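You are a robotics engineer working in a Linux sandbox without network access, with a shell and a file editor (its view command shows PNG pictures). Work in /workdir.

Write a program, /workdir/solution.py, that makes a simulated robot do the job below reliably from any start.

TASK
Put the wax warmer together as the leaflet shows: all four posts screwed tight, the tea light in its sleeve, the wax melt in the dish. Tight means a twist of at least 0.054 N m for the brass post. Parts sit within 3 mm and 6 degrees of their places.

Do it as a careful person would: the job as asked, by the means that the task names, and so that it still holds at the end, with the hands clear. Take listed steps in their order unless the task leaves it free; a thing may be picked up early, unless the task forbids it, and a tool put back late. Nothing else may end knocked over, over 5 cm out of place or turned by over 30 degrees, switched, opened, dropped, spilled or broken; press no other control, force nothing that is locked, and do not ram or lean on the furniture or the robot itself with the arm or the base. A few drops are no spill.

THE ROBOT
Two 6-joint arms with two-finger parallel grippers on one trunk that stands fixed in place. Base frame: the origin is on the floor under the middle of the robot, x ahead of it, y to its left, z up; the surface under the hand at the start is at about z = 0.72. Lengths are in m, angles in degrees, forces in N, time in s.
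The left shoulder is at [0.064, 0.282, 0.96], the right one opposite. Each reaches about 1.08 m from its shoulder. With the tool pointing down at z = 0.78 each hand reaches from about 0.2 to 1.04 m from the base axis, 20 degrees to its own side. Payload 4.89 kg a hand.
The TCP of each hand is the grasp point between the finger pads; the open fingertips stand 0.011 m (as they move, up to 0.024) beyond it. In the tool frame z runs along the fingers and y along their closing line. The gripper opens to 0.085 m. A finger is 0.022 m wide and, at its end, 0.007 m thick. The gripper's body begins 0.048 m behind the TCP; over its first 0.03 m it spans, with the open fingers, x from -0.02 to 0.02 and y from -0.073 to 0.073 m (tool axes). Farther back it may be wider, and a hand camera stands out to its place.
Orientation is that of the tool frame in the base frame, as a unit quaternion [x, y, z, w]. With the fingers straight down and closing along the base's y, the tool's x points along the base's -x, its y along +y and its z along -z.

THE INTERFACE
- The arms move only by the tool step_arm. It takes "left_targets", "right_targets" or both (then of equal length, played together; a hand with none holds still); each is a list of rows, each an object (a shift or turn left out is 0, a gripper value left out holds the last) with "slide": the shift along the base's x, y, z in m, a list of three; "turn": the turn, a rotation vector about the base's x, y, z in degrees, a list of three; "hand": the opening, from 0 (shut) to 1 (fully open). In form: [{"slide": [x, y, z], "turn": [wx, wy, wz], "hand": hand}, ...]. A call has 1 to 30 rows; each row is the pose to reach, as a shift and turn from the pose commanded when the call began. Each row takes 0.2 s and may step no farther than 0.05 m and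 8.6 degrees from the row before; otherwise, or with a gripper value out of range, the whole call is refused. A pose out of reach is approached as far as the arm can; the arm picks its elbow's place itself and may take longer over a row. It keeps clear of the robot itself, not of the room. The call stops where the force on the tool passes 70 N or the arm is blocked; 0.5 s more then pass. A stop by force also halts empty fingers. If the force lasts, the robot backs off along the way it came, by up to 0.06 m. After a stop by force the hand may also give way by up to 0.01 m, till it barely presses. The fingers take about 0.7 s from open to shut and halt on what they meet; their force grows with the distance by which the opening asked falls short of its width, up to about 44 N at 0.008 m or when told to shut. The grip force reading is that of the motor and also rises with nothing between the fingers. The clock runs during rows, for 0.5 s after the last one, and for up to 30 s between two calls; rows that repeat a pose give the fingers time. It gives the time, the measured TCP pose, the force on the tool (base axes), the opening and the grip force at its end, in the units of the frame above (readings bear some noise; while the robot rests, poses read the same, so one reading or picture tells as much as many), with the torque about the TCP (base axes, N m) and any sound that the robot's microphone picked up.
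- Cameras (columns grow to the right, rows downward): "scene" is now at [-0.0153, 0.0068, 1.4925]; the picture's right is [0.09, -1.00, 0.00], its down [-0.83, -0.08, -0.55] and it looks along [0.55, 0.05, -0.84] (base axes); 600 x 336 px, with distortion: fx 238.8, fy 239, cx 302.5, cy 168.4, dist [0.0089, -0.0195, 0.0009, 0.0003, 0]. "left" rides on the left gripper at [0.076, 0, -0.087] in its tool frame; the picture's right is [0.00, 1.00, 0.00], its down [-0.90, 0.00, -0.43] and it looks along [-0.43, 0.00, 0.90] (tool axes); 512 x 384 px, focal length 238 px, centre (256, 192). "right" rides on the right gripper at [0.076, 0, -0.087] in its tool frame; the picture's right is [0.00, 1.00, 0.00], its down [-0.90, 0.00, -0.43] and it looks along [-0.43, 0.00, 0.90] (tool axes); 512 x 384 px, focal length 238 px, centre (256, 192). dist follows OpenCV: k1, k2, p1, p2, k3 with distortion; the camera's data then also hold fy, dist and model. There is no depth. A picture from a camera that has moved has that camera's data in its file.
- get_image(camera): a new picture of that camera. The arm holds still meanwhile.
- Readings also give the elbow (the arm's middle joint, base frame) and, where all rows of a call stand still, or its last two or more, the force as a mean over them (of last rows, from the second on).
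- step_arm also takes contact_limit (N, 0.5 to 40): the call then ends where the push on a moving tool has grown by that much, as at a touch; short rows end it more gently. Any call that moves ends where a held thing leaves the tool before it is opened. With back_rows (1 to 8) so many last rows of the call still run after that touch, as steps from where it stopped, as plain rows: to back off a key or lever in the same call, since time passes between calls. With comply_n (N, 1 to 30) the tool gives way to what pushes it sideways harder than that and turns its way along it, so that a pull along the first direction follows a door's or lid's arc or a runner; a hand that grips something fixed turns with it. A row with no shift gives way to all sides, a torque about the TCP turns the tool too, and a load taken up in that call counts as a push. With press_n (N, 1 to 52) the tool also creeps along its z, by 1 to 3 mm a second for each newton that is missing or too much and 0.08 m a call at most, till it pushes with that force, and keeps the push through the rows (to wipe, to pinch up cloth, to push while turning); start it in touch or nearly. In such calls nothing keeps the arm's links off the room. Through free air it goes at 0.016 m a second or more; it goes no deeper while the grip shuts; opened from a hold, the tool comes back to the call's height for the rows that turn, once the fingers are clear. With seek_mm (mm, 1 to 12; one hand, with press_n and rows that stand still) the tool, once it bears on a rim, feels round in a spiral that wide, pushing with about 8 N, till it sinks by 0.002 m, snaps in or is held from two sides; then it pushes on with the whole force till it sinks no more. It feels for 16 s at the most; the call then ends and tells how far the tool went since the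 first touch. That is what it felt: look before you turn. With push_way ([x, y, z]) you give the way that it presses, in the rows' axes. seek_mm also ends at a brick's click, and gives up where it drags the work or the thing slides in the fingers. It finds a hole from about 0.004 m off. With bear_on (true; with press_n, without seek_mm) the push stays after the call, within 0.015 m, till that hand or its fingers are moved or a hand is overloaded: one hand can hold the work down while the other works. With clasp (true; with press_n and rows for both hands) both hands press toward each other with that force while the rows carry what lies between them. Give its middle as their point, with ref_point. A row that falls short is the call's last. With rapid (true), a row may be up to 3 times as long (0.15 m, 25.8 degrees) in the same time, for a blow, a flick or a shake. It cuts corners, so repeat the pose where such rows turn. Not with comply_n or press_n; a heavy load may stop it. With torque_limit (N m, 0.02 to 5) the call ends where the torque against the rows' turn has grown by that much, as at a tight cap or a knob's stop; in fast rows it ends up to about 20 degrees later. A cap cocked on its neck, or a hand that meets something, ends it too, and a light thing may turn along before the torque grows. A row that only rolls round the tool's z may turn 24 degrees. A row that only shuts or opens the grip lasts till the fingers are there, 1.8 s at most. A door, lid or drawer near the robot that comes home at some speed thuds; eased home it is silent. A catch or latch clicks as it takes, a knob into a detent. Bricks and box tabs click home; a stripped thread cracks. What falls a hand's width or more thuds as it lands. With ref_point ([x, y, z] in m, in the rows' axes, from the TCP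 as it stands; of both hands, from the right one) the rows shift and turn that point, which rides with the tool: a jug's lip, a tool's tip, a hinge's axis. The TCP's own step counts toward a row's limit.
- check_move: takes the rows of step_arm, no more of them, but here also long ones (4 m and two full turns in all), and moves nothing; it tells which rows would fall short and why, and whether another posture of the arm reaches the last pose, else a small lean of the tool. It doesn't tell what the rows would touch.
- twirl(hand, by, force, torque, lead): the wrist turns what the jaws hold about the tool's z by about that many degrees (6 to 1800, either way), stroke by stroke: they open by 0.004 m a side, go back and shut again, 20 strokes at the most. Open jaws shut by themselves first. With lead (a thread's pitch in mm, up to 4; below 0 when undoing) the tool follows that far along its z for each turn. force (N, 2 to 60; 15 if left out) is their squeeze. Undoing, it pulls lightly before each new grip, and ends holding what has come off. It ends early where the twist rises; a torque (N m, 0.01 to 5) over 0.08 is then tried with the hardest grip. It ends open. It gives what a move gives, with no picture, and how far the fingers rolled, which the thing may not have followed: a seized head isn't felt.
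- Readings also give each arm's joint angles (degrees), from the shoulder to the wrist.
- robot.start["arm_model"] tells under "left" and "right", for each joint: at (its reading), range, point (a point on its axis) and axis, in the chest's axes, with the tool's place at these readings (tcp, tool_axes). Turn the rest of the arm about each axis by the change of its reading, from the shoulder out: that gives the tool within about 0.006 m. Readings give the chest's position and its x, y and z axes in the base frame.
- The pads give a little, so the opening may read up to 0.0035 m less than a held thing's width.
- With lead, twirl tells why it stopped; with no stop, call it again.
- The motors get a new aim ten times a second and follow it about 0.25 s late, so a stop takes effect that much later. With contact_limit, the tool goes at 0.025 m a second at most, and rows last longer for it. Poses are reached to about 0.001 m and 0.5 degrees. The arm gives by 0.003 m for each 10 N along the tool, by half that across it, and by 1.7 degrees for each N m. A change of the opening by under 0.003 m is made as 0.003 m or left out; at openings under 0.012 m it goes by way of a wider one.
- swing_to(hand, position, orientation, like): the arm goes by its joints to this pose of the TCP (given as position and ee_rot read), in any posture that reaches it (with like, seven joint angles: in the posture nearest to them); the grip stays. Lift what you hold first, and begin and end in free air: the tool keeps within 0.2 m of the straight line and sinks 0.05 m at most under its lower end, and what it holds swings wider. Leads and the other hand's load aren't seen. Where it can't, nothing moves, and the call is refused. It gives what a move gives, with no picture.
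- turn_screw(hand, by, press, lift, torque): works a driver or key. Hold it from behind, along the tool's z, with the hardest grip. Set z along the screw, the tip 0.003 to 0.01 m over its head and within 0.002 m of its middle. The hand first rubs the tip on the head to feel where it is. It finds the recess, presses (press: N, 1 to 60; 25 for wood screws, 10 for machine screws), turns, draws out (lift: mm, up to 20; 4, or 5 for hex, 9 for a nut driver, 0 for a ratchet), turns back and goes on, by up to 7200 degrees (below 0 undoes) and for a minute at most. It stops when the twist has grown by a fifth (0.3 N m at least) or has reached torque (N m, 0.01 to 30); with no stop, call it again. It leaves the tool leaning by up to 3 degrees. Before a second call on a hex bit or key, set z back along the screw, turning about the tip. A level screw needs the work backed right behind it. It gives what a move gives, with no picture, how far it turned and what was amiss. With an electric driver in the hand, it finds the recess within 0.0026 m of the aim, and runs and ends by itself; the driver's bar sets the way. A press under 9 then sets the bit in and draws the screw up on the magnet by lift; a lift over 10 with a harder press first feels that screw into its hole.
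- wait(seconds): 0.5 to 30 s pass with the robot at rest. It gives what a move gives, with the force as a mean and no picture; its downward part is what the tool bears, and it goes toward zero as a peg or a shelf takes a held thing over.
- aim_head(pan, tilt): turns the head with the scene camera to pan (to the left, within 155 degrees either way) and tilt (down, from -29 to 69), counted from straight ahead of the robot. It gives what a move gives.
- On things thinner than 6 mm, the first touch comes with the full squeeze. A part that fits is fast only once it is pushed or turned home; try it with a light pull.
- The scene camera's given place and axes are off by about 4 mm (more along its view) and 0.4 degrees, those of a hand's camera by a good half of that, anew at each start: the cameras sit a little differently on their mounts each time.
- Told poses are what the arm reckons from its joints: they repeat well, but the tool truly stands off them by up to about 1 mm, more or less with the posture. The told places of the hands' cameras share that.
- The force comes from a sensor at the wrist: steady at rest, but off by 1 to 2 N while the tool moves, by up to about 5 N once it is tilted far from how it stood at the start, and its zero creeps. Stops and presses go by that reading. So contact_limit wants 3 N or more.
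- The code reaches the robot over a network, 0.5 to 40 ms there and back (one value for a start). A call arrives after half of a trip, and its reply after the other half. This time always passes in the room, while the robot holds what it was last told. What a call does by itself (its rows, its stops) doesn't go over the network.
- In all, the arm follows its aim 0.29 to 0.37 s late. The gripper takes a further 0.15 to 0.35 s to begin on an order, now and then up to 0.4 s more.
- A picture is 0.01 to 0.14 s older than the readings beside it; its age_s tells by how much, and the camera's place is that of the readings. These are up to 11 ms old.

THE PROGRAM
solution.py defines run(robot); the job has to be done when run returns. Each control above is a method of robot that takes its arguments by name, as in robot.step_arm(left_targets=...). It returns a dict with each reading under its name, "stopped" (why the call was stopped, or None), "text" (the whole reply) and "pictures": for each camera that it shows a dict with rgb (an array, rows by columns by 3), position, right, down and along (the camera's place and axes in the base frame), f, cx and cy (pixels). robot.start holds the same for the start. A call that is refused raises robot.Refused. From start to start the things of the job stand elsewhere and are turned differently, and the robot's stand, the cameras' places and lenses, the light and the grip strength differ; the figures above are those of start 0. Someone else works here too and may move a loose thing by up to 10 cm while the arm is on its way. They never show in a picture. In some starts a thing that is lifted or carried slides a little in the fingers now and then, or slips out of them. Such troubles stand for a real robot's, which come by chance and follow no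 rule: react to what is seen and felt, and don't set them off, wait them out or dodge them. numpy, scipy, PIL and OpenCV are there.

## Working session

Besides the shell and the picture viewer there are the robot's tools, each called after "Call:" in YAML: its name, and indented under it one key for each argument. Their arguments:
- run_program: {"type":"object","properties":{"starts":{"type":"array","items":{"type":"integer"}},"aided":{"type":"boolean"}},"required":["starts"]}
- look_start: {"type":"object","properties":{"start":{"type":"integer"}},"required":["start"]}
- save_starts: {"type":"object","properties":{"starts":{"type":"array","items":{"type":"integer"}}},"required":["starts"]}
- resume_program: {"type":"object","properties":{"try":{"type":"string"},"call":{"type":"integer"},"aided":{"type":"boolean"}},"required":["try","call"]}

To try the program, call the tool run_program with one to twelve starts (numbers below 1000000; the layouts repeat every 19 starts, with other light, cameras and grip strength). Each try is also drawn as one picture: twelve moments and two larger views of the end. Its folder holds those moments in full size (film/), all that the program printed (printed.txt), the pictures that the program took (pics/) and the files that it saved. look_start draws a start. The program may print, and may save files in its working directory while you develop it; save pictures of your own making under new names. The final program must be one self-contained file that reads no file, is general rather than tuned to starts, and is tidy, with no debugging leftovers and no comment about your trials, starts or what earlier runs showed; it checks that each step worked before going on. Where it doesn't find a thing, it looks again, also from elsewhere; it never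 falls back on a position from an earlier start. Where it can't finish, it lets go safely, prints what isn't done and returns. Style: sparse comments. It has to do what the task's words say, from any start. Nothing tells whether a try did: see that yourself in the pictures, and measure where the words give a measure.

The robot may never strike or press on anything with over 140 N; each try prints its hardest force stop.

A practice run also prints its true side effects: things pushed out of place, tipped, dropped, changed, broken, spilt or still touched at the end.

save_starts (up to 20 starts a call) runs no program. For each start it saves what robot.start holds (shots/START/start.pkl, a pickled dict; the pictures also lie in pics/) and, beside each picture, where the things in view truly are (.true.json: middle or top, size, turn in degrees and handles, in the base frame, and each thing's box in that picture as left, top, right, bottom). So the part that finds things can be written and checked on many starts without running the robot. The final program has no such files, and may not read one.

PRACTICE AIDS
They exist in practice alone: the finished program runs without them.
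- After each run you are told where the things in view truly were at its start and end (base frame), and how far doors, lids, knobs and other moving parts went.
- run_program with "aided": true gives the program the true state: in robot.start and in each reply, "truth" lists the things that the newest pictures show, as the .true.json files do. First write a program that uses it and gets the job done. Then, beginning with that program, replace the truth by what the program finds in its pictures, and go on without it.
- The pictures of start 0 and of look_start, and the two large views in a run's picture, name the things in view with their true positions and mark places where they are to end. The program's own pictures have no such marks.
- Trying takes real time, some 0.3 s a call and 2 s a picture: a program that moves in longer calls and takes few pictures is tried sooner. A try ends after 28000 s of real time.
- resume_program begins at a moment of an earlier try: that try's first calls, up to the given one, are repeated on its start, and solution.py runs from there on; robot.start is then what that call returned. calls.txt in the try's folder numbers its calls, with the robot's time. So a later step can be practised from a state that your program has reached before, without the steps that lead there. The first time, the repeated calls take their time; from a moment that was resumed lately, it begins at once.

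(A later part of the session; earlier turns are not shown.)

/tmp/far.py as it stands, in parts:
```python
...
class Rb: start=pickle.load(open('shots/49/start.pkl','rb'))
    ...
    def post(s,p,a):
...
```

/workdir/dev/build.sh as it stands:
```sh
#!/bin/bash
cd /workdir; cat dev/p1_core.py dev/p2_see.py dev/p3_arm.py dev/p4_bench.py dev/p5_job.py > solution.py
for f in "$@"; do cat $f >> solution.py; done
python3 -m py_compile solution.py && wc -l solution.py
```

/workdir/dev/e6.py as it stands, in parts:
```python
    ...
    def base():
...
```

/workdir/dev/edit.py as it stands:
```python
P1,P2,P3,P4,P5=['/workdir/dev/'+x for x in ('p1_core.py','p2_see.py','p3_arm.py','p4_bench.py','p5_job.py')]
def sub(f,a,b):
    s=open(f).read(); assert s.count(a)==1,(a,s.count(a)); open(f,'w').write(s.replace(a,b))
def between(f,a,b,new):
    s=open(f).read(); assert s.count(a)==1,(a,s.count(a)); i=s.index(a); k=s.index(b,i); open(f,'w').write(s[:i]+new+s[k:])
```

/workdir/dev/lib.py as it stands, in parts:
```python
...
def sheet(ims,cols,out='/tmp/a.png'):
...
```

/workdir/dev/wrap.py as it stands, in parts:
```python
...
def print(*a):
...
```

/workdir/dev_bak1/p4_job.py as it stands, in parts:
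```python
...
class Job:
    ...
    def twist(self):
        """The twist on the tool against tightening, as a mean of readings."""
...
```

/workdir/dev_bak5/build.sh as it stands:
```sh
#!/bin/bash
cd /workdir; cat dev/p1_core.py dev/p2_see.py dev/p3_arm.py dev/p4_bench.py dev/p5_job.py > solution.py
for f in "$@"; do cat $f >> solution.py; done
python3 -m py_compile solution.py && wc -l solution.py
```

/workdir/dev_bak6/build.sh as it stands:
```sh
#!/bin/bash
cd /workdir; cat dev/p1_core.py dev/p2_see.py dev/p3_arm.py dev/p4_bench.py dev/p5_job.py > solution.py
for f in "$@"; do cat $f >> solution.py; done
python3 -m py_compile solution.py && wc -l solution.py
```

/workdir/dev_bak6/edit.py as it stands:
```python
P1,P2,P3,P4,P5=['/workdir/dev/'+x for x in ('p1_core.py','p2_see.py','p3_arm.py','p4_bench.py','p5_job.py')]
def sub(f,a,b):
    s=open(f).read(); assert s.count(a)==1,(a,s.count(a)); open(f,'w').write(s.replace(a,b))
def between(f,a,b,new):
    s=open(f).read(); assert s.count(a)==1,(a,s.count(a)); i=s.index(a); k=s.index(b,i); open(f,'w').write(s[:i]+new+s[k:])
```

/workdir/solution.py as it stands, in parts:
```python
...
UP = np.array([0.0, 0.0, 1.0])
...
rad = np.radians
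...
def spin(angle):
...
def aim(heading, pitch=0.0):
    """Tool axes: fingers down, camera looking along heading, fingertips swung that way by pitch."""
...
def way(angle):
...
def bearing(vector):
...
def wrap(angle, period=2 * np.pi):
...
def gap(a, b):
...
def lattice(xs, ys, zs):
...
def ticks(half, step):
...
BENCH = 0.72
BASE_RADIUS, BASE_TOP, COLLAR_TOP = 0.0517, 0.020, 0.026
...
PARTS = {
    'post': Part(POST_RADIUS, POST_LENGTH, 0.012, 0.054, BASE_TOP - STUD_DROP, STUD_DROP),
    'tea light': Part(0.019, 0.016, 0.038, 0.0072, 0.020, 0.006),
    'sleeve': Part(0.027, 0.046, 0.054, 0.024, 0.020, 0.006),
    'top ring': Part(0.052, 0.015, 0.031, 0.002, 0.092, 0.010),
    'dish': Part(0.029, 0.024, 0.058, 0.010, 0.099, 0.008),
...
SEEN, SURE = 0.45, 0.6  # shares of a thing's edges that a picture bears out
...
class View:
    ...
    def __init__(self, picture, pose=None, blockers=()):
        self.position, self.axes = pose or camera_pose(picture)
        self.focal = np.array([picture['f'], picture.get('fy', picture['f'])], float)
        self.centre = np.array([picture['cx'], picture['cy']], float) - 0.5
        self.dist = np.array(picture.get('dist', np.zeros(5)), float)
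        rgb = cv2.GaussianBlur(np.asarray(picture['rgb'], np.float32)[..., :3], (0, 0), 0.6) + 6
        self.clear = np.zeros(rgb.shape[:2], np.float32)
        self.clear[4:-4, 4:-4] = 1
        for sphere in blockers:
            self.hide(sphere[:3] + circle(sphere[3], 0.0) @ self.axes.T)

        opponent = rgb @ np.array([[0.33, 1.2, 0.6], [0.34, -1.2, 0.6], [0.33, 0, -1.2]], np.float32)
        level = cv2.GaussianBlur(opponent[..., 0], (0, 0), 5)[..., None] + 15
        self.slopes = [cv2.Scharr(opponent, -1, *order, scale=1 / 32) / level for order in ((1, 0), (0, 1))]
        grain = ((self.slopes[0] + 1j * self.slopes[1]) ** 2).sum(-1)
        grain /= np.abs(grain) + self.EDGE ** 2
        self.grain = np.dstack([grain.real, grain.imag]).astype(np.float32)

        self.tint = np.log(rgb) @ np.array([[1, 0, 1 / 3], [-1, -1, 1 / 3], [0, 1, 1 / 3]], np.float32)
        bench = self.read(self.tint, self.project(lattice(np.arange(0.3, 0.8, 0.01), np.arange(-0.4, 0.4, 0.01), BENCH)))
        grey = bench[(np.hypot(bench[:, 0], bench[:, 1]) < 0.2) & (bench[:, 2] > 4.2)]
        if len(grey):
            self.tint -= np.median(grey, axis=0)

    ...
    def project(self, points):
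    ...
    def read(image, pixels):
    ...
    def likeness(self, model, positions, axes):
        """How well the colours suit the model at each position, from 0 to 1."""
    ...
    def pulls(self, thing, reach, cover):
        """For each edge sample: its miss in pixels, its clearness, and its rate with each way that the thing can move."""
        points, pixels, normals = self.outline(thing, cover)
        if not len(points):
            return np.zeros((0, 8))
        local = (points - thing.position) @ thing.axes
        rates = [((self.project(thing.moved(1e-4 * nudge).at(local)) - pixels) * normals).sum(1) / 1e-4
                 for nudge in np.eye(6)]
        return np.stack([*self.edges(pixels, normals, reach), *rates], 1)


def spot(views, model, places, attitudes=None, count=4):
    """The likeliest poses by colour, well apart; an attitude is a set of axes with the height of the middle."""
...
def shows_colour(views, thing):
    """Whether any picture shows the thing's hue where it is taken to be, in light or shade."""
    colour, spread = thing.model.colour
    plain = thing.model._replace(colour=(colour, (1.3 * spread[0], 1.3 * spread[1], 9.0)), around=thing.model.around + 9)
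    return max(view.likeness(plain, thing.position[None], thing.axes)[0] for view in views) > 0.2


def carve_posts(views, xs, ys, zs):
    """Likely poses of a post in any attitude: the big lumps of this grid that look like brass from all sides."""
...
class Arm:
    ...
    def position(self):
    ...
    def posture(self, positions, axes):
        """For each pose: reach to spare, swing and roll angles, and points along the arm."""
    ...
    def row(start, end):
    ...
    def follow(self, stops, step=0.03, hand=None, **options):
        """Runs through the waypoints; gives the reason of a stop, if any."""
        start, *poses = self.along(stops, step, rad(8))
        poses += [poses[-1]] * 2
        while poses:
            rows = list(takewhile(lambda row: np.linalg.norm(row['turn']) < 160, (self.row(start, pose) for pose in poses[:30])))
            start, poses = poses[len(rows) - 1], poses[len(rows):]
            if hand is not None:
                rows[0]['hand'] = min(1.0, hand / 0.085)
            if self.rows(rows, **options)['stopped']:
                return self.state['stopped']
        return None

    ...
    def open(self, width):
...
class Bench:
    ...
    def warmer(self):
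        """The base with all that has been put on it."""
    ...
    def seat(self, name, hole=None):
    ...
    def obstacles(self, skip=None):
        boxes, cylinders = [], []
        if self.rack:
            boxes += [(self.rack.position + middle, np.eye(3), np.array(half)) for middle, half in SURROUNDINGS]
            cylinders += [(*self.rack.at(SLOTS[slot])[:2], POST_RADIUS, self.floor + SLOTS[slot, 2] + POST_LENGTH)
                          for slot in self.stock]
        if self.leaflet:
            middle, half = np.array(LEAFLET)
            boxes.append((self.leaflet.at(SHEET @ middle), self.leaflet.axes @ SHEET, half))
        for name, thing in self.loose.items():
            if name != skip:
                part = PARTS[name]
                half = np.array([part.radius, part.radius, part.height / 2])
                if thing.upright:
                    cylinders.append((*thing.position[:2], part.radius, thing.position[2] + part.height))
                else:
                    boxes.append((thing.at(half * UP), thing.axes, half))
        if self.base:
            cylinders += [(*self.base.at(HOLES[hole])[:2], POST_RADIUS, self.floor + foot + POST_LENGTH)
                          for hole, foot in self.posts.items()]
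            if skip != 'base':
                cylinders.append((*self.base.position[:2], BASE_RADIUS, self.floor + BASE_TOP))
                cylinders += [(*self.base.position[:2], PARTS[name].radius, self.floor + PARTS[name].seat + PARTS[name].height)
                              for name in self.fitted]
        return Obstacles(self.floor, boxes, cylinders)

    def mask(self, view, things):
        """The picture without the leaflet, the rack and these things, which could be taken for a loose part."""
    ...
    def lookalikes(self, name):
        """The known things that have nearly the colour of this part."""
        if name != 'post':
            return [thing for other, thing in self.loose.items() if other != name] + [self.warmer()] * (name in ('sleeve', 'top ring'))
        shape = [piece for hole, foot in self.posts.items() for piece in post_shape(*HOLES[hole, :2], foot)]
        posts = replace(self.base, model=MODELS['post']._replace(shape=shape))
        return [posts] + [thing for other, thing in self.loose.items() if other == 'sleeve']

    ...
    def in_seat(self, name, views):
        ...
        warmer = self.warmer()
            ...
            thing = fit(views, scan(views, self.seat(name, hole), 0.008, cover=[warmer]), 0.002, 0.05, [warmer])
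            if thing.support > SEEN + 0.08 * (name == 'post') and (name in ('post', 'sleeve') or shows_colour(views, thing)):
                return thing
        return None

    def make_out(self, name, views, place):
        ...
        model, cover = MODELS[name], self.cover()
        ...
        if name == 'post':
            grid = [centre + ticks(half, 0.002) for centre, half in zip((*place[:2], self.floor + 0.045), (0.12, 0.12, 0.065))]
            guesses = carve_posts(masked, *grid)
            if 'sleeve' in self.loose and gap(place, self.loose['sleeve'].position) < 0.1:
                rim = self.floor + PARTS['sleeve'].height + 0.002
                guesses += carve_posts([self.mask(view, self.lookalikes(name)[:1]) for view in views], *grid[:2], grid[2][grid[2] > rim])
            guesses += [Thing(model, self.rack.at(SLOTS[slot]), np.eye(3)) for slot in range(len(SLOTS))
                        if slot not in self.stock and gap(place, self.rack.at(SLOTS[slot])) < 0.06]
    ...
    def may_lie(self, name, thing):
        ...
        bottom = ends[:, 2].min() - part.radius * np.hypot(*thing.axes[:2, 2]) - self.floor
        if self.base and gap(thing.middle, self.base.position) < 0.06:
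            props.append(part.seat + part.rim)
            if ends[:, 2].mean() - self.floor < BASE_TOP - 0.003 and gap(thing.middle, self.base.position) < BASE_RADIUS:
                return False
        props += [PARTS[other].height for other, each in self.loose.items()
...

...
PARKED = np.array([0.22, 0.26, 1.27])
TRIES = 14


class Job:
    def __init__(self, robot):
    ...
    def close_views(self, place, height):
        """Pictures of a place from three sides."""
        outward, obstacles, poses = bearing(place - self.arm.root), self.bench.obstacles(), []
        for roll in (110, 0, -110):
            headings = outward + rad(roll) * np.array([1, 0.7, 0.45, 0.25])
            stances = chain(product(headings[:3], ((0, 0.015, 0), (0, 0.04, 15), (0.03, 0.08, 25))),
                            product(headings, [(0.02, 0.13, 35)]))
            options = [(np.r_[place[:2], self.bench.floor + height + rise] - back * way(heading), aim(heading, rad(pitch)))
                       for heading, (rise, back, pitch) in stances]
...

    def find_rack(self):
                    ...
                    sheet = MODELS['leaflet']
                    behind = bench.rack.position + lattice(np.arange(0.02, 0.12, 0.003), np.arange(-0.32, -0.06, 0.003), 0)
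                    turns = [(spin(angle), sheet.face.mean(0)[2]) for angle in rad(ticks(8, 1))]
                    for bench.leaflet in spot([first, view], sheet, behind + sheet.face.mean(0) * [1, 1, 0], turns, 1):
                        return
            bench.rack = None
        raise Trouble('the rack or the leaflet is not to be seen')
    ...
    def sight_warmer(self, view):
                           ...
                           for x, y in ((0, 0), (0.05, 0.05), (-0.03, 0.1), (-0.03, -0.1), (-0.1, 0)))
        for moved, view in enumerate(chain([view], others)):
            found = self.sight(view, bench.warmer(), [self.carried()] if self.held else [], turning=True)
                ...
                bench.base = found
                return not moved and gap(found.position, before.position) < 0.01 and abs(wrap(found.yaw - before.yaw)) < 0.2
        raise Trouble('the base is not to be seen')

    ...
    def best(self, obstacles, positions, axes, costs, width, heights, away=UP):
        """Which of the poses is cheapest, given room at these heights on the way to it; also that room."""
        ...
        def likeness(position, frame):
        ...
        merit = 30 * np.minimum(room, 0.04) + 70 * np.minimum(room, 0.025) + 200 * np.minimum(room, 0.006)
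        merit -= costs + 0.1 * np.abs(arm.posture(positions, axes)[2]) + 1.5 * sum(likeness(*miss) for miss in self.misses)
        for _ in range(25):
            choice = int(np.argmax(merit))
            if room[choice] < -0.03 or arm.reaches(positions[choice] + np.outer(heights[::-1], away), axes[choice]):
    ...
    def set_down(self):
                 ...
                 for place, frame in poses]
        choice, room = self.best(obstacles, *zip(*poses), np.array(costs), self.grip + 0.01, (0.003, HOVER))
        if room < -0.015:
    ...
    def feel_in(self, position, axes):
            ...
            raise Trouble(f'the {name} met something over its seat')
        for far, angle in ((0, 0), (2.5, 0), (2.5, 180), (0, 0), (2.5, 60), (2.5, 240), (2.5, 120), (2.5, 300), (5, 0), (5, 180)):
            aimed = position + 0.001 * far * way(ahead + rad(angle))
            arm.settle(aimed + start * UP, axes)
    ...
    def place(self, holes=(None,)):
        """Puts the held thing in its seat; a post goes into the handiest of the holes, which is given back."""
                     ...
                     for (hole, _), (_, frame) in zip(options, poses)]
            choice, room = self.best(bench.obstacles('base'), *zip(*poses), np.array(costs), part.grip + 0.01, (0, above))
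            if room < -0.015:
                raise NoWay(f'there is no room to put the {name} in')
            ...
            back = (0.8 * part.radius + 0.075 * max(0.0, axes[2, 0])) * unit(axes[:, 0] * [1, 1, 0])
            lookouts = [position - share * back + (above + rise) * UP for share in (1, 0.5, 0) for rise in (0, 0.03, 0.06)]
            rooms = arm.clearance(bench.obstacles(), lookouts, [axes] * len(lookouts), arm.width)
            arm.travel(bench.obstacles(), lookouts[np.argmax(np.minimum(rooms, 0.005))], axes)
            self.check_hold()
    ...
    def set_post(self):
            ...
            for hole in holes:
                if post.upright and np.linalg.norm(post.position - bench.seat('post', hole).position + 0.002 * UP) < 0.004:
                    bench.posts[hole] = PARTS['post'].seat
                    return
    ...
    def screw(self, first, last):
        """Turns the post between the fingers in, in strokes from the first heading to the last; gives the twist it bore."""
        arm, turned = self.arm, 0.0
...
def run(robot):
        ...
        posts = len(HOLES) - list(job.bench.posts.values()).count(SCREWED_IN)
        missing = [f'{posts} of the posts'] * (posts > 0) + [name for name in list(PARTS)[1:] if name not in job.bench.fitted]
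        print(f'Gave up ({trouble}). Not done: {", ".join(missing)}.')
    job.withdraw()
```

```bash
cd /workdir; cat > /tmp/ed.py <<'EOF'
exec(open('/workdir/dev/edit.py').read())
sub(P2,"""        bench = self.read(self.tint, self.project(lattice(np.arange(0.3, 0.8, 0.01), np.arange(-0.4, 0.4, 0.01), BENCH)))
""","""        spots = lattice(np.arange(0.3, 0.8, 0.01), np.arange(-0.4, 0.4, 0.01), BENCH)
        bench = self.read(self.tint, self.project(spots))
""")
sub(P2,"its miss in pixels, its clearness, and its rate with each way that the thing can move.","its miss in pixels, its clearness, and its rate with each way the thing can move.")
sub(P2,"""    colour, spread = thing.model.colour
    plain = thing.model._replace(colour=(colour, (1.3 * spread[0], 1.3 * spread[1], 9.0)), around=thing.model.around + 9)
""","""    colour, spread = thing.model.colour
    out_of_sight = thing.model.around + 9
    plain = thing.model._replace(colour=(colour, (1.3 * spread[0], 1.3 * spread[1], 9.0)), around=out_of_sight)
""")
sub(P3,"""            rows = list(takewhile(lambda row: np.linalg.norm(row['turn']) < 160, (self.row(start, pose) for pose in poses[:30])))
""","""            rows = [self.row(start, pose) for pose in poses[:30]]
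            rows = list(takewhile(lambda row: np.linalg.norm(row['turn']) < 160, rows))
""")
sub(P4,"""                cylinders += [(*self.base.position[:2], PARTS[name].radius, self.floor + PARTS[name].seat + PARTS[name].height)
                              for name in self.fitted]
""","""                cylinders += [(*self.base.position[:2], part.radius, self.floor + part.seat + part.height)
                              for part in map(PARTS.get, self.fitted)]
""")
sub(P4,"""            return [thing for other, thing in self.loose.items() if other != name] + [self.warmer()] * (name in ('sleeve', 'top ring'))
""","""            others = [thing for other, thing in self.loose.items() if other != name]
            return others + [self.warmer()] * (name in ('sleeve', 'top ring'))
""")
sub(P4,"""            if thing.support > SEEN + 0.08 * (name == 'post') and (name in ('post', 'sleeve') or shows_colour(views, thing)):
""","""            coloured = name in ('post', 'sleeve') or shows_colour(views, thing)
            if coloured and thing.support > SEEN + 0.08 * (name == 'post'):
""")
sub(P4,"""            grid = [centre + ticks(half, 0.002) for centre, half in zip((*place[:2], self.floor + 0.045), (0.12, 0.12, 0.065))]
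            guesses = carve_posts(masked, *grid)
""","""            xs, ys = place[0] + ticks(0.12, 0.002), place[1] + ticks(0.12, 0.002)
            zs = self.floor + 0.045 + ticks(0.065, 0.002)
            guesses = carve_posts(masked, xs, ys, zs)
""")
sub(P4,"""                guesses += carve_posts([self.mask(view, self.lookalikes(name)[:1]) for view in views], *grid[:2], grid[2][grid[2] > rim])
""","""                with_sleeve = [self.mask(view, self.lookalikes(name)[:1]) for view in views]
                guesses += carve_posts(with_sleeve, xs, ys, zs[zs > rim])
""")
sub(P4,"""        if self.base and gap(thing.middle, self.base.position) < 0.06:
            props.append(part.seat + part.rim)
            if ends[:, 2].mean() - self.floor < BASE_TOP - 0.003 and gap(thing.middle, self.base.position) < BASE_RADIUS:
""","""        if self.base and (apart := gap(thing.middle, self.base.position)) < 0.06:
            props.append(part.seat + part.rim)
            if ends[:, 2].mean() - self.floor < BASE_TOP - 0.003 and apart < BASE_RADIUS:
""")
sub(P5,"""        outward, obstacles, poses = bearing(place - self.arm.root), self.bench.obstacles(), []
""","""        outward, obstacles, poses = bearing(place - self.arm.root), self.bench.obstacles(), []
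        over = np.r_[place[:2], self.bench.floor + height]
""")
sub(P5,"""[(np.r_[place[:2], self.bench.floor + height + rise] - back * way(heading), aim(heading, rad(pitch)))""","""[(over + rise * UP - back * way(heading), aim(heading, rad(pitch)))""")
sub(P5,"""                    behind = bench.rack.position + lattice(np.arange(0.02, 0.12, 0.003), np.arange(-0.32, -0.06, 0.003), 0)
                    turns = [(spin(angle), sheet.face.mean(0)[2]) for angle in rad(ticks(8, 1))]
                    for bench.leaflet in spot([first, view], sheet, behind + sheet.face.mean(0) * [1, 1, 0], turns, 1):
                        return
""","""                    behind = lattice(np.arange(0.02, 0.12, 0.003), np.arange(-0.32, -0.06, 0.003), 0)
                    behind += bench.rack.position + sheet.face.mean(0) * [1, 1, 0]
                    turns = [(spin(angle), sheet.face.mean(0)[2]) for angle in rad(ticks(8, 1))]
                    if found := spot([first, view], sheet, behind, turns, 1):
                        bench.leaflet = found[0]
                        return
""")
sub(P5,"""        for moved, view in enumerate(chain([view], others)):""","""        for detours, view in enumerate(chain([view], others)):""")
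sub(P5,"""                return not moved and gap(found.position, before.position) < 0.01 and abs(wrap(found.yaw - before.yaw)) < 0.2
""","""                shift, twist = gap(found.position, before.position), abs(wrap(found.yaw - before.yaw))
                return not detours and shift < 0.01 and twist < 0.2
""")
sub(P5,"""        merit -= costs + 0.1 * np.abs(arm.posture(positions, axes)[2]) + 1.5 * sum(likeness(*miss) for miss in self.misses)
""","""        merit -= costs + 0.1 * np.abs(arm.posture(positions, axes)[2])
        merit -= 1.5 * sum(likeness(*miss) for miss in self.misses)
""")
sub(P5,"""        for far, angle in ((0, 0), (2.5, 0), (2.5, 180), (0, 0), (2.5, 60), (2.5, 240), (2.5, 120), (2.5, 300), (5, 0), (5, 180)):
""","""        for far, angle in PROBES:
""")
sub(P5,"""TRIES = 14
""","""TRIES = 14
# Where to feel for a seat: mm and degrees from the place seen.
PROBES = (0, 0), (2.5, 0), (2.5, 180), (0, 0), (2.5, 60), (2.5, 240), (2.5, 120), (2.5, 300), (5, 0), (5, 180)
""")
sub(P5,"""            choice, room = self.best(bench.obstacles('base'), *zip(*poses), np.array(costs), part.grip + 0.01, (0, above))
""","""            choice, room = self.best(bench.obstacles('base'), *zip(*poses), costs, part.grip + 0.01, (0, above))
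""")
sub(P5,"""self.best(obstacles, *zip(*poses), np.array(costs), self.grip + 0.01""","""self.best(obstacles, *zip(*poses), costs, self.grip + 0.01""")
sub(P5,"""        merit -= costs + 0.1 *""","""        merit -= np.array(costs) + 0.1 *""")
sub(P5,"""            lookouts = [position - share * back + (above + rise) * UP for share in (1, 0.5, 0) for rise in (0, 0.03, 0.06)]
""","""            lookouts = [position - share * back + (above + rise) * UP
                        for share, rise in product((1, 0.5, 0), (0, 0.03, 0.06))]
""")
sub(P5,"""                if post.upright and np.linalg.norm(post.position - bench.seat('post', hole).position + 0.002 * UP) < 0.004:
""","""                off = post.position - bench.seat('post', hole).position + 0.002 * UP
                if post.upright and np.linalg.norm(off) < 0.004:
""")
sub(P5,"Turns the post between the fingers in, in strokes from the first heading to the last; gives the twist it bore.","Screws in the post between the fingers by strokes from the first heading to the last; gives its twist.")
sub(P5,"""        missing = [f'{posts} of the posts'] * (posts > 0) + [name for name in list(PARTS)[1:] if name not in job.bench.fitted]
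""","""        missing = [f'{posts} of the posts'] * (posts > 0)
        missing += [name for name in list(PARTS)[1:] if name not in job.bench.fitted]
""")
EOF
python3 /tmp/ed.py; dev/build.sh; awk 'length>120{print FILENAME": "FNR": "$0}' dev/p[1-5]_*.py; python3 -m pyflakes solution.py 2>&1 | head; python3 - <<'EOF'
import ast,re
src=open('/workdir/solution.py').read()
t=ast.parse(src)
names=set()
for n in ast.walk(t):
    if isinstance(n,(ast.FunctionDef,ast.ClassDef)): names.add(n.name)
    if isinstance(n,ast.Name) and isinstance(n.ctx,ast.Store): names.add(n.id)
    if isinstance(n,ast.alias): names.add(n.asname or n.name)
    if isinstance(n,ast.Attribute) and isinstance(n.ctx,ast.Store): names.add(n.attr)
    if isinstance(n,ast.arg): names.add(n.arg)
print([x for x in names if len(re.findall(r'\b'+re.escape(x)+r'\b',src))<2])
EOF
grep -n "#" solution.py
```

```text
1535 solution.py
python3.13: No module named pyflakes
[]
83:# ---------------------------------------------------------------- the kit (m)
91:TIGHT = 0.054  # N m
93:# Colours as log(red / green), log(blue / green) and log brightness against the bench, and their spreads.
102:# shape: cylinders (x, y, radius, bottom, top), the flat ones being mere circles.
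103:# face: points that show the colour; around: points that do not.
144:# grip: width between the pads; tips: height of the fingertips on the part; seat: height of its foot when fitted;
145:# rim: how much higher it rests when it misses its seat.
156:# thing: the part, turned to suit; position and axes: the tool's in that part's frame;
157:# width: the opening to go in with; away: the side to come from.
161:# ---------------------------------------------------------------- seeing
163:SEEN, SURE = 0.45, 0.6  # shares of a thing's edges that a picture bears out
424:# ---------------------------------------------------------------- moving
652:# ---------------------------------------------------------------- the bench
654:# The fixed surroundings, as boxes (middle, half sizes) from the rack, which is screwed to the bench.
663:LEAFLET = (0.014, 0.0, 0.149), (0.022, 0.21, 0.149)  # in the axes of its sheet
674:        self.stock = list(range(len(SLOTS)))  # the rack's slots that hold a post
675:        self.posts = {}  # for each filled hole, the height of the post's foot
678:        self.astray = {}  # where each part was last that may now lie anyhow
679:        self.letdowns = []  # places where a part only seemed to be
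878:# ---------------------------------------------------------------- the job
883:# Where to feel for a seat: mm and degrees from the place seen.
891:        self.holding = self.held = self.grip = None  # the held part's name, its pose in the tool frame and its width
892:        self.misses = []  # the tool's poses at which a grasp or a fitting failed
894:    # -- looking
1054:    # -- handling
1341:    # -- the posts
1432:                        stalls(4, 21, 0.3)  # the wrist springs back after a stop, so end on a plain forward turn
1447:    # -- the other parts
1466:    # -- troubles
```

```bash
cd /workdir; dev/build.sh dev/wrap.py
```

```text
1620 solution.py
```

Call:
run_program:
  starts: [132,133,134,135,136,137]
  aided: true

```text
start 132: the program ran to its end; ended at 1236 s after 678 calls; force stops 0; side effects: none; picture: runs/045_start132/film.png
truly, at the start (base frame, m): warmer base middle [0.439, 0.128, 0.733], turned 169.0 degrees; tea light middle [0.378, 0.343, 0.728], turned 66.0 degrees; amber glass sleeve middle [0.683, 0.391, 0.743], turned -29.0 degrees; top ring middle [0.477, -0.095, 0.727], turned -75.0 degrees; melt dish middle [0.348, -0.037, 0.732], turned 167.0 degrees; wax melt middle [0.401, -0.202, 0.73], turned -88.0 degrees; brass post middle [0.59, 0.387, 0.769], turned -90.0 degrees; brass post middle [0.59, 0.339, 0.769], turned -90.0 degrees; brass post middle [0.59, 0.291, 0.769], turned -90.0 degrees; brass post middle [0.59, 0.243, 0.769], turned -90.0 degrees; wax warmer leaflet middle [0.744, 0.088, 0.848], turned -91.0 degrees; address label middle [0.568, -0.365, 0.795], turned -90.0 degrees; label feeder middle [0.606, -0.365, 0.757], turned -90.0 degrees; wax melt box middle [0.375,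 -0.285, 0.736], turned -88.0 degrees; cedar candle tin middle [0.46, -0.36, 0.741], turned -90.0 degrees
truly, at the end (base frame, m): warmer base middle [0.437, 0.126, 0.733], turned 169.0 degrees; tea light middle [0.437, 0.126, 0.748], turned 26.0 degrees; amber glass sleeve middle [0.437, 0.126, 0.763], turned -44.0 degrees; top ring middle [0.438, 0.126, 0.82], turned -101.0 degrees; melt dish middle [0.437, 0.126, 0.831], turned 127.0 degrees; wax melt middle [0.438, 0.126, 0.843], turned -88.0 degrees; brass post middle [0.404, 0.104, 0.778], turned -12.0 degrees; brass post middle [0.415, 0.159, 0.778], turned -120.0 degrees; brass post middle [0.46, 0.093, 0.778], turned -71.0 degrees; brass post middle [0.471, 0.148, 0.778], turned -100.0 degrees; wax warmer leaflet middle [0.755, 0.058, 0.848], turned -90.0 degrees
Trouble: the post met something over its seat.
Trouble: the fingers met something on their way round the sleeve.
Trouble: the fingers met something on their way round the sleeve.
Trouble: stopped in row 12 (right hand): the force on the tool changed by as much as was asked; the commanded pose now lies on the row's line, as far along as the tool got.
Trouble: stopped in row 12 (right hand): the force on the tool changed by as much as was asked; the commanded pose now lies on the row's line, as far along as the tool got.
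Trouble: there is no free path.
Trouble: there is no free path.
Trouble: stopped in row 13 (right hand): the force on the tool changed by as much as was asked; the commanded pose now lies on the row's line, as far along as the tool got.
Trouble: the sleeve has left the fingers.
The wax warmer is assembled.

start 133: the program ran to its end; ended at 936 s after 487 calls; force stops 0; side effects: none; picture: runs/045_start133/film.png
truly, at the start (base frame, m): warmer base middle [0.434, 0.095, 0.733], turned -151.0 degrees; tea light middle [0.506, 0.206, 0.728], turned -92.0 degrees; amber glass sleeve middle [0.428, 0.34, 0.743], turned 150.0 degrees; top ring middle [0.433, -0.129, 0.727], turned 106.0 degrees; melt dish middle [0.465, -0.252, 0.732], turned 168.0 degrees; wax melt middle [0.554, -0.022, 0.73], turned -80.0 degrees; brass post middle [0.59, 0.337, 0.769], turned -90.0 degrees; brass post middle [0.59, 0.289, 0.769], turned -90.0 degrees; brass post middle [0.59, 0.241, 0.769], turned -90.0 degrees; brass post middle [0.59, 0.193, 0.769], turned -90.0 degrees; wax warmer leaflet middle [0.724, 0.145, 0.848], turned -94.0 degrees; address label middle [0.568, -0.415, 0.795], turned -90.0 degrees; wax melt box middle [0.375, -0.335, 0.736], turned -88.0 degrees; label feeder middle [0.606, -0.415, 0.757], turned -90.0 degrees; cedar candle tin middle [0.46, -0.41, 0.741], turned -90.0 degrees
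truly, at the end (base frame, m): warmer base middle [0.434, 0.095, 0.733], turned -151.0 degrees; tea light middle [0.433, 0.095, 0.748], turned -70.0 degrees; amber glass sleeve middle [0.433, 0.095, 0.763], turned 124.0 degrees; top ring middle [0.434, 0.095, 0.82], turned 119.0 degrees; melt dish middle [0.433, 0.095, 0.831], turned -168.0 degrees; wax melt middle [0.434, 0.095, 0.843], turned -106.0 degrees; brass post middle [0.395, 0.106, 0.778], turned -137.0 degrees; brass post middle [0.445, 0.133, 0.778], turned -171.0 degrees; brass post middle [0.423, 0.056, 0.778], turned -118.0 degrees; brass post middle [0.472, 0.083, 0.778], turned -106.0 degrees; wax warmer leaflet middle [0.724, 0.145, 0.848], turned -94.0 degrees
Trouble: the fingers did not close on the wax melt.
The wax warmer is assembled.

start 134: the program ran to its end; ended at 898 s after 471 calls; force stops 0; side effects: none; picture: runs/045_start134/film.png
truly, at the start (base frame, m): warmer base middle [0.42, -0.085, 0.733], turned -175.0 degrees; tea light middle [0.561, 0.176, 0.728], turned -86.0 degrees; amber glass sleeve middle [0.485, 0.036, 0.743], turned -173.0 degrees; top ring middle [0.566, -0.082, 0.727], turned -180.0 degrees; melt dish middle [0.53, -0.289, 0.732], turned 72.0 degrees; wax melt middle [0.473, 0.122, 0.73], turned -96.0 degrees; brass post middle [0.64, 0.337, 0.769], turned -90.0 degrees; brass post middle [0.64, 0.289, 0.769], turned -90.0 degrees; brass post middle [0.64, 0.241, 0.769], turned -90.0 degrees; brass post middle [0.64, 0.193, 0.769], turned -90.0 degrees; lid middle [0.58, 0.703, 0.929], turned -90.0 degrees; pigment jar middle [0.58, 0.703, 0.884], turned -90.0 degrees; brown apron middle [0.33, 0.729, 0.74], its own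 corners [[0.311, 0.961, 0.435], [0.324, 0.495, 0.435], [0.349, 0.479, 0.494], [0.346, 0.985, 0.491]], 7% lying open; address label middle [0.618, -0.415, 0.795], turned -90.0 degrees; lid middle [0.58, 0.833, 0.929], turned -90.0 degrees; label feeder middle [0.656, -0.415, 0.757], turned -90.0 degrees
truly, at the end (base frame, m): warmer base middle [0.42, -0.084, 0.733], turned -176.0 degrees; tea light middle [0.42, -0.083, 0.748], turned -107.0 degrees; amber glass sleeve middle [0.421, -0.083, 0.763], turned 166.0 degrees; top ring middle [0.42, -0.084, 0.82], turned -176.0 degrees; melt dish middle [0.421, -0.084, 0.831], turned 122.0 degrees; wax melt middle [0.42, -0.084, 0.843], turned -121.0 degrees; brass post middle [0.394, -0.114, 0.778], turned -106.0 degrees; brass post middle [0.39, -0.057, 0.778], turned -136.0 degrees; wax melt box middle [0.425, -0.335, 0.736], turned -88.0 degrees; cedar candle tin middle [0.51, -0.41, 0.741], turned -90.0 degrees; address label middle [0.618, -0.415, 0.795], turned -90.0 degrees; wax warmer leaflet middle [0.79, 0.108, 0.848], turned -88.0 degrees
The wax warmer is assembled.

start 135: the program ran to its end; ended at 866 s after 466 calls; force stops 0; side effects: none; picture: runs/045_start135/film.png
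truly, at the start (base frame, m): warmer base middle [0.508, 0.001, 0.733], turned 40.0 degrees; tea light middle [0.54, 0.275, 0.728], turned -169.0 degrees; amber glass sleeve middle [0.529, 0.175, 0.743], turned -169.0 degrees; top ring middle [0.566, -0.228, 0.727], turned 110.0 degrees; melt dish middle [0.421, -0.125, 0.732], turned -96.0 degrees; wax melt middle [0.588, -0.126, 0.73], turned 177.0 degrees; brass post middle [0.64, 0.287, 0.769], turned -90.0 degrees; brass post middle [0.64, 0.239, 0.769], turned -90.0 degrees; brass post middle [0.64, 0.191, 0.769], turned -90.0 degrees; brass post middle [0.64, 0.143, 0.769], turned -90.0 degrees; wax warmer leaflet middle [0.795, 0.016, 0.848], turned -90.0 degrees; address label middle [0.618, -0.465, 0.795], turned -90.0 degrees; wax melt box middle [0.425, -0.385, 0.736], turned -88.0 degrees; label feeder middle [0.656, -0.465, 0.757], turned -90.0 degrees; knobbed pot lid middle [0.53, 0.6, 1.286], turned -15.0 degrees; cedar candle tin middle [0.51, -0.46, 0.741], turned -90.0 degrees
truly, at the end (base frame, m): warmer base middle [0.509, 0.003, 0.733], turned 38.0 degrees; tea light middle [0.509, 0.003, 0.748], turned 179.0 degrees; amber glass sleeve middle [0.509, 0.003, 0.763], turned -161.0 degrees; top ring middle [0.509, 0.002, 0.82], turned 128.0 degrees; melt dish middle [0.509, 0.003, 0.831], turned -79.0 degrees; wax melt middle [0.509, 0.003, 0.843], turned -140.0 degrees; brass post middle [0.469, 0.007, 0.778], turned -131.0 degrees; brass post middle [0.514, 0.043, 0.778], turned -161.0 degrees; brass post middle [0.505, -0.037, 0.778], turned -122.0 degrees; brass post middle [0.549, -0.002, 0.778], turned -107.0 degrees; wax warmer leaflet middle [0.795, 0.016, 0.848], turned -90.0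 degrees
The wax warmer is assembled.

start 136: the program ran to its end; ended at 950 s after 478 calls; force stops 0; side effects: none; picture: runs/045_start136/film.png
truly, at the start (base frame, m): warmer base middle [0.475, 0.048, 0.733], turned 87.0 degrees; tea light middle [0.588, 0.142, 0.728], turned 49.0 degrees; amber glass sleeve middle [0.749, 0.313, 0.743], turned -121.0 degrees; top ring middle [0.516, -0.155, 0.727], turned 19.0 degrees; melt dish middle [0.598, 0.039, 0.732], turned 49.0 degrees; wax melt middle [0.367, -0.155, 0.73], turned 6.0 degrees; brass post middle [0.64, 0.287, 0.769], turned -90.0 degrees; brass post middle [0.64, 0.239, 0.769], turned -90.0 degrees; brass post middle [0.64, 0.191, 0.769], turned -90.0 degrees; brass post middle [0.64, 0.143, 0.769], turned -90.0 degrees; lid middle [0.58, 0.653, 0.929], turned -90.0 degrees; pigment jar middle [0.58, 0.653, 0.884], turned -90.0 degrees; wax warmer leaflet middle [0.797, 0.015, 0.848], turned -91.0 degrees; wax melt box middle [0.425, -0.385, 0.736], turned -88.0 degrees; address label middle [0.618, -0.465, 0.795], turned -90.0 degrees; knobbed pot lid middle [0.53, 0.6, 1.286], turned -15.0 degrees
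truly, at the end (base frame, m): warmer base middle [0.476, 0.049, 0.733], turned 86.0 degrees; tea light middle [0.476, 0.049, 0.748], turned 45.0 degrees; amber glass sleeve middle [0.476, 0.049, 0.763], turned -142.0 degrees; top ring middle [0.476, 0.048, 0.82], turned -4.0 degrees; melt dish middle [0.477, 0.048, 0.831], turned 1.0 degrees; wax melt middle [0.477, 0.049, 0.843], turned -18.0 degrees; brass post middle [0.446, 0.023, 0.778], turned -74.0 degrees; brass post middle [0.45, 0.079, 0.778], turned -119.0 degrees; brass post middle [0.503, 0.019, 0.778], turned -69.0 degrees; wax warmer leaflet middle [0.797, 0.015, 0.848], turned -91.0 degrees
The wax warmer is assembled.

start 137: the program ran to its end; ended at 943 s after 487 calls; force stops 0; side effects: none; picture: runs/045_start137/film.png
truly, at the start (base frame, m): warmer base middle [0.431, -0.014, 0.733], turned -118.0 degrees; tea light middle [0.373, 0.099, 0.728], turned -35.0 degrees; amber glass sleeve middle [0.485, 0.11, 0.743], turned 72.0 degrees; top ring middle [0.485, -0.179, 0.727], turned 58.0 degrees; melt dish middle [0.334, -0.172, 0.732], turned -82.0 degrees; wax melt middle [0.599, -0.231, 0.73], turned -15.0 degrees; brass post middle [0.59, 0.287, 0.769], turned -90.0 degrees; brass post middle [0.59, 0.239, 0.769], turned -90.0 degrees; brass post middle [0.59, 0.191, 0.769], turned -90.0 degrees; brass post middle [0.59, 0.143, 0.769], turned -90.0 degrees; wax warmer leaflet middle [0.752, 0.03, 0.848], turned -89.0 degrees; address label middle [0.568, -0.465, 0.795], turned -90.0 degrees; label feeder middle [0.606, -0.465, 0.757], turned -90.0 degrees
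truly, at the end (base frame, m): warmer base middle [0.431, -0.012, 0.733], turned -119.0 degrees; tea light middle [0.43, -0.012, 0.748], turned -55.0 degrees; amber glass sleeve middle [0.432, -0.012, 0.763], turned 115.0 degrees; top ring middle [0.432, -0.012, 0.82], turned 61.0 degrees; melt dish middle [0.432, -0.012, 0.831], turned -71.0 degrees; wax melt middle [0.431, -0.012, 0.843], turned -50.0 degrees; brass post middle [0.393, -0.023, 0.778], turned -114.0 degrees; brass post middle [0.42, 0.026, 0.778], turned -139.0 degrees; brass post middle [0.442, -0.051, 0.778], turned -95.0 degrees; brass post middle [0.47, -0.001, 0.778], turned -104.0 degrees; wax warmer leaflet middle [0.752, 0.03, 0.848], turned -89.0 degrees; wax melt box middle [0.375, -0.385, 0.736], turned -88.0 degrees
Trouble: stopped in row 19 (right hand): the held thing left the tool; the commanded pose is now the measured one.
Trouble: stopped in row 8 (right hand): the held thing left the tool; the commanded pose is now the measured one.
The wax warmer is assembled.
```

```bash
cd /workdir; grep -v "   turn\|close\|TEXT" runs/045_start132/log.txt | cut -c1-230 | sed -n '1,12p'; echo ...; grep -n "PRINT" runs/045_start132/log.txt | cut -c1-150; grep -n "   turn\|PRINT Post" runs/045_start133/log.txt | head -20
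```

```text
   3.5 pic 0 find_rack call 3
   3.5 find_rack (array([587.2, 311.4, 719.9]), 0.7, array([651.1,  91.2, 719.9]), -1, 0.42) 
  16.1 pic 1 calibrate call 6
  16.1 survey wax melt 0.91 [ 1.4 -1.5 -0. ] ; dish 0.65 [ 0.1 -1.6 -0. ] ; top ring 0.87 [ 1.4 -0.7  0.4] ; sleeve 0.30 [-1.1 -0.1 -0. ] ; tea light 0.64 [-1.7 -1.8 -0. ]  
  20.6 pic 2 calibrate call 8
  25.9 pic 3 calibrate call 10
  32.4 pic 4 calibrate call 12
  41.3 pic 5 calibrate call 14
  41.3 calibrate (array([-0.3, -0.3, -1.6]), np.float64(0.7206)) cpu 12
  41.3 best room 0.027 tool [-1.  5. -9.] heading 105 
  41.3 plan_grasp post at [-5.7 -5.7 75.8] pitch 30 w 0.028 room 0.027 
  47.7 pic 6 pick_sight_again call 17
...
44: 159.5 PRINT Post 1 is tight: it bore 0.092 N m. call 78
78: 289.5 PRINT Post 2 is tight: it bore 0.092 N m. call 142
111: 420.0 PRINT Post 3 is tight: it bore 0.092 N m. call 207
123: 453.5 PRINT Trouble: the post met something over its seat. call 230
174: 638.0 PRINT Post 4 is tight: it bore 0.092 N m. call 321
200: 708.0 PRINT The tea light is in its place, 1.0 mm off. call 362
217: 727.8 PRINT Trouble: the fingers met something on their way round the sleeve. call 376
234: 758.5 PRINT Trouble: the fingers met something on their way round the sleeve. call 393
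247: 785.8 PRINT Trouble: stopped in row 12 (right hand): the force on the tool changed by as much as was asked; the commanded pose now lies on the ro
261: 812.5 PRINT Trouble: stopped in row 12 (right hand): the force on the tool changed by as much as was asked; the commanded pose now lies on the ro
274: 827.3 PRINT Trouble: there is no free path. call 434
287: 847.5 PRINT Trouble: there is no free path. call 447
300: 876.8 PRINT Trouble: stopped in row 13 (right hand): the force on the tool changed by as much as was asked; the commanded pose now lies on the ro
318: 915.1 PRINT Trouble: the sleeve has left the fingers. call 486
371:1054.8 PRINT The sleeve is in its place, 0.4 mm off. call 564
397:1115.2 PRINT The top ring is in its place, 0.5 mm off. call 602
423:1175.8 PRINT The dish is in its place, 0.7 mm off. call 641
449:1233.8 PRINT The wax melt is in its place, 0.2 mm off. call 676
450:1233.8 PRINT The wax warmer is assembled. call 676
30: 113.1    turn 14 -322.0 False h -121 M 0.03 z 0.8149 [-0.9, -0.5, 7.6]
32: 125.7    turn 14 -322.0 False h -121 M 0.01 z 0.8112 [-1.0, 0.0, 4.5]
34: 136.3    turn 14 -322.0 False h -121 M 0.0 z 0.8085 [-1.5, -1.1, 7.3]
36: 148.0    turn 14 -322.0 False h -121 M 0.0 z 0.8050 [-1.1, -2.4, 5.6]
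38: 158.1    turn 29 -319.0 True h 63 M -0.07 z 0.8020 [0.7, 0.9, 1.9]
40: 162.2    turn 8 -40 True h 53 M -0.11 z 0.8020 [-0.5, 0.1, 1.9]
42: 165.6    turn 8 -40 True h 52 M -0.11 z 0.8020 [-0.2, 1.2, 1.4]
44: 170.2    turn 5 -20 False h 33 M 0.14 z 0.8019 [1.5, -1.0, 6.7]
45: 170.2 PRINT Post 1 is tight: it bore 0.092 N m. call 79
63: 247.5    turn 14 -322.0 False h -121 M 0.01 z 0.8133 [-0.2, -1.0, 5.5]
65: 258.2    turn 14 -322.0 False h -120 M 0.01 z 0.8110 [0.0, -1.2, 6.0]
67: 268.7    turn 14 -322.0 False h -120 M 0.01 z 0.8088 [-2.0, -1.5, 7.0]
69: 280.3    turn 14 -322.0 False h -120 M 0.01 z 0.8061 [-0.7, -0.9, 5.3]
71: 290.4    turn 29 -319.0 True h 61 M -0.07 z 0.8039 [0.0, 0.3, 1.4]
73: 294.2    turn 8 -40 True h 55 M -0.11 z 0.8039 [-0.2, 0.3, 2.1]
75: 297.6    turn 8 -40 True h 53 M -0.11 z 0.8039 [0.9, 0.5, 0.7]
77: 302.4    turn 5 -20 False h 34 M 0.12 z 0.8037 [1.7, -0.1, 5.5]
78: 302.4 PRINT Post 2 is tight: it bore 0.092 N m. call 145
96: 365.0    turn 14 -322.0 False h -116 M 0.03 z 0.8145 [-1.5, -1.6, 7.1]
98: 376.9    turn 14 -322.0 False h -116 M 0.01 z 0.8117 [-0.3, -0.9, 5.3]
```

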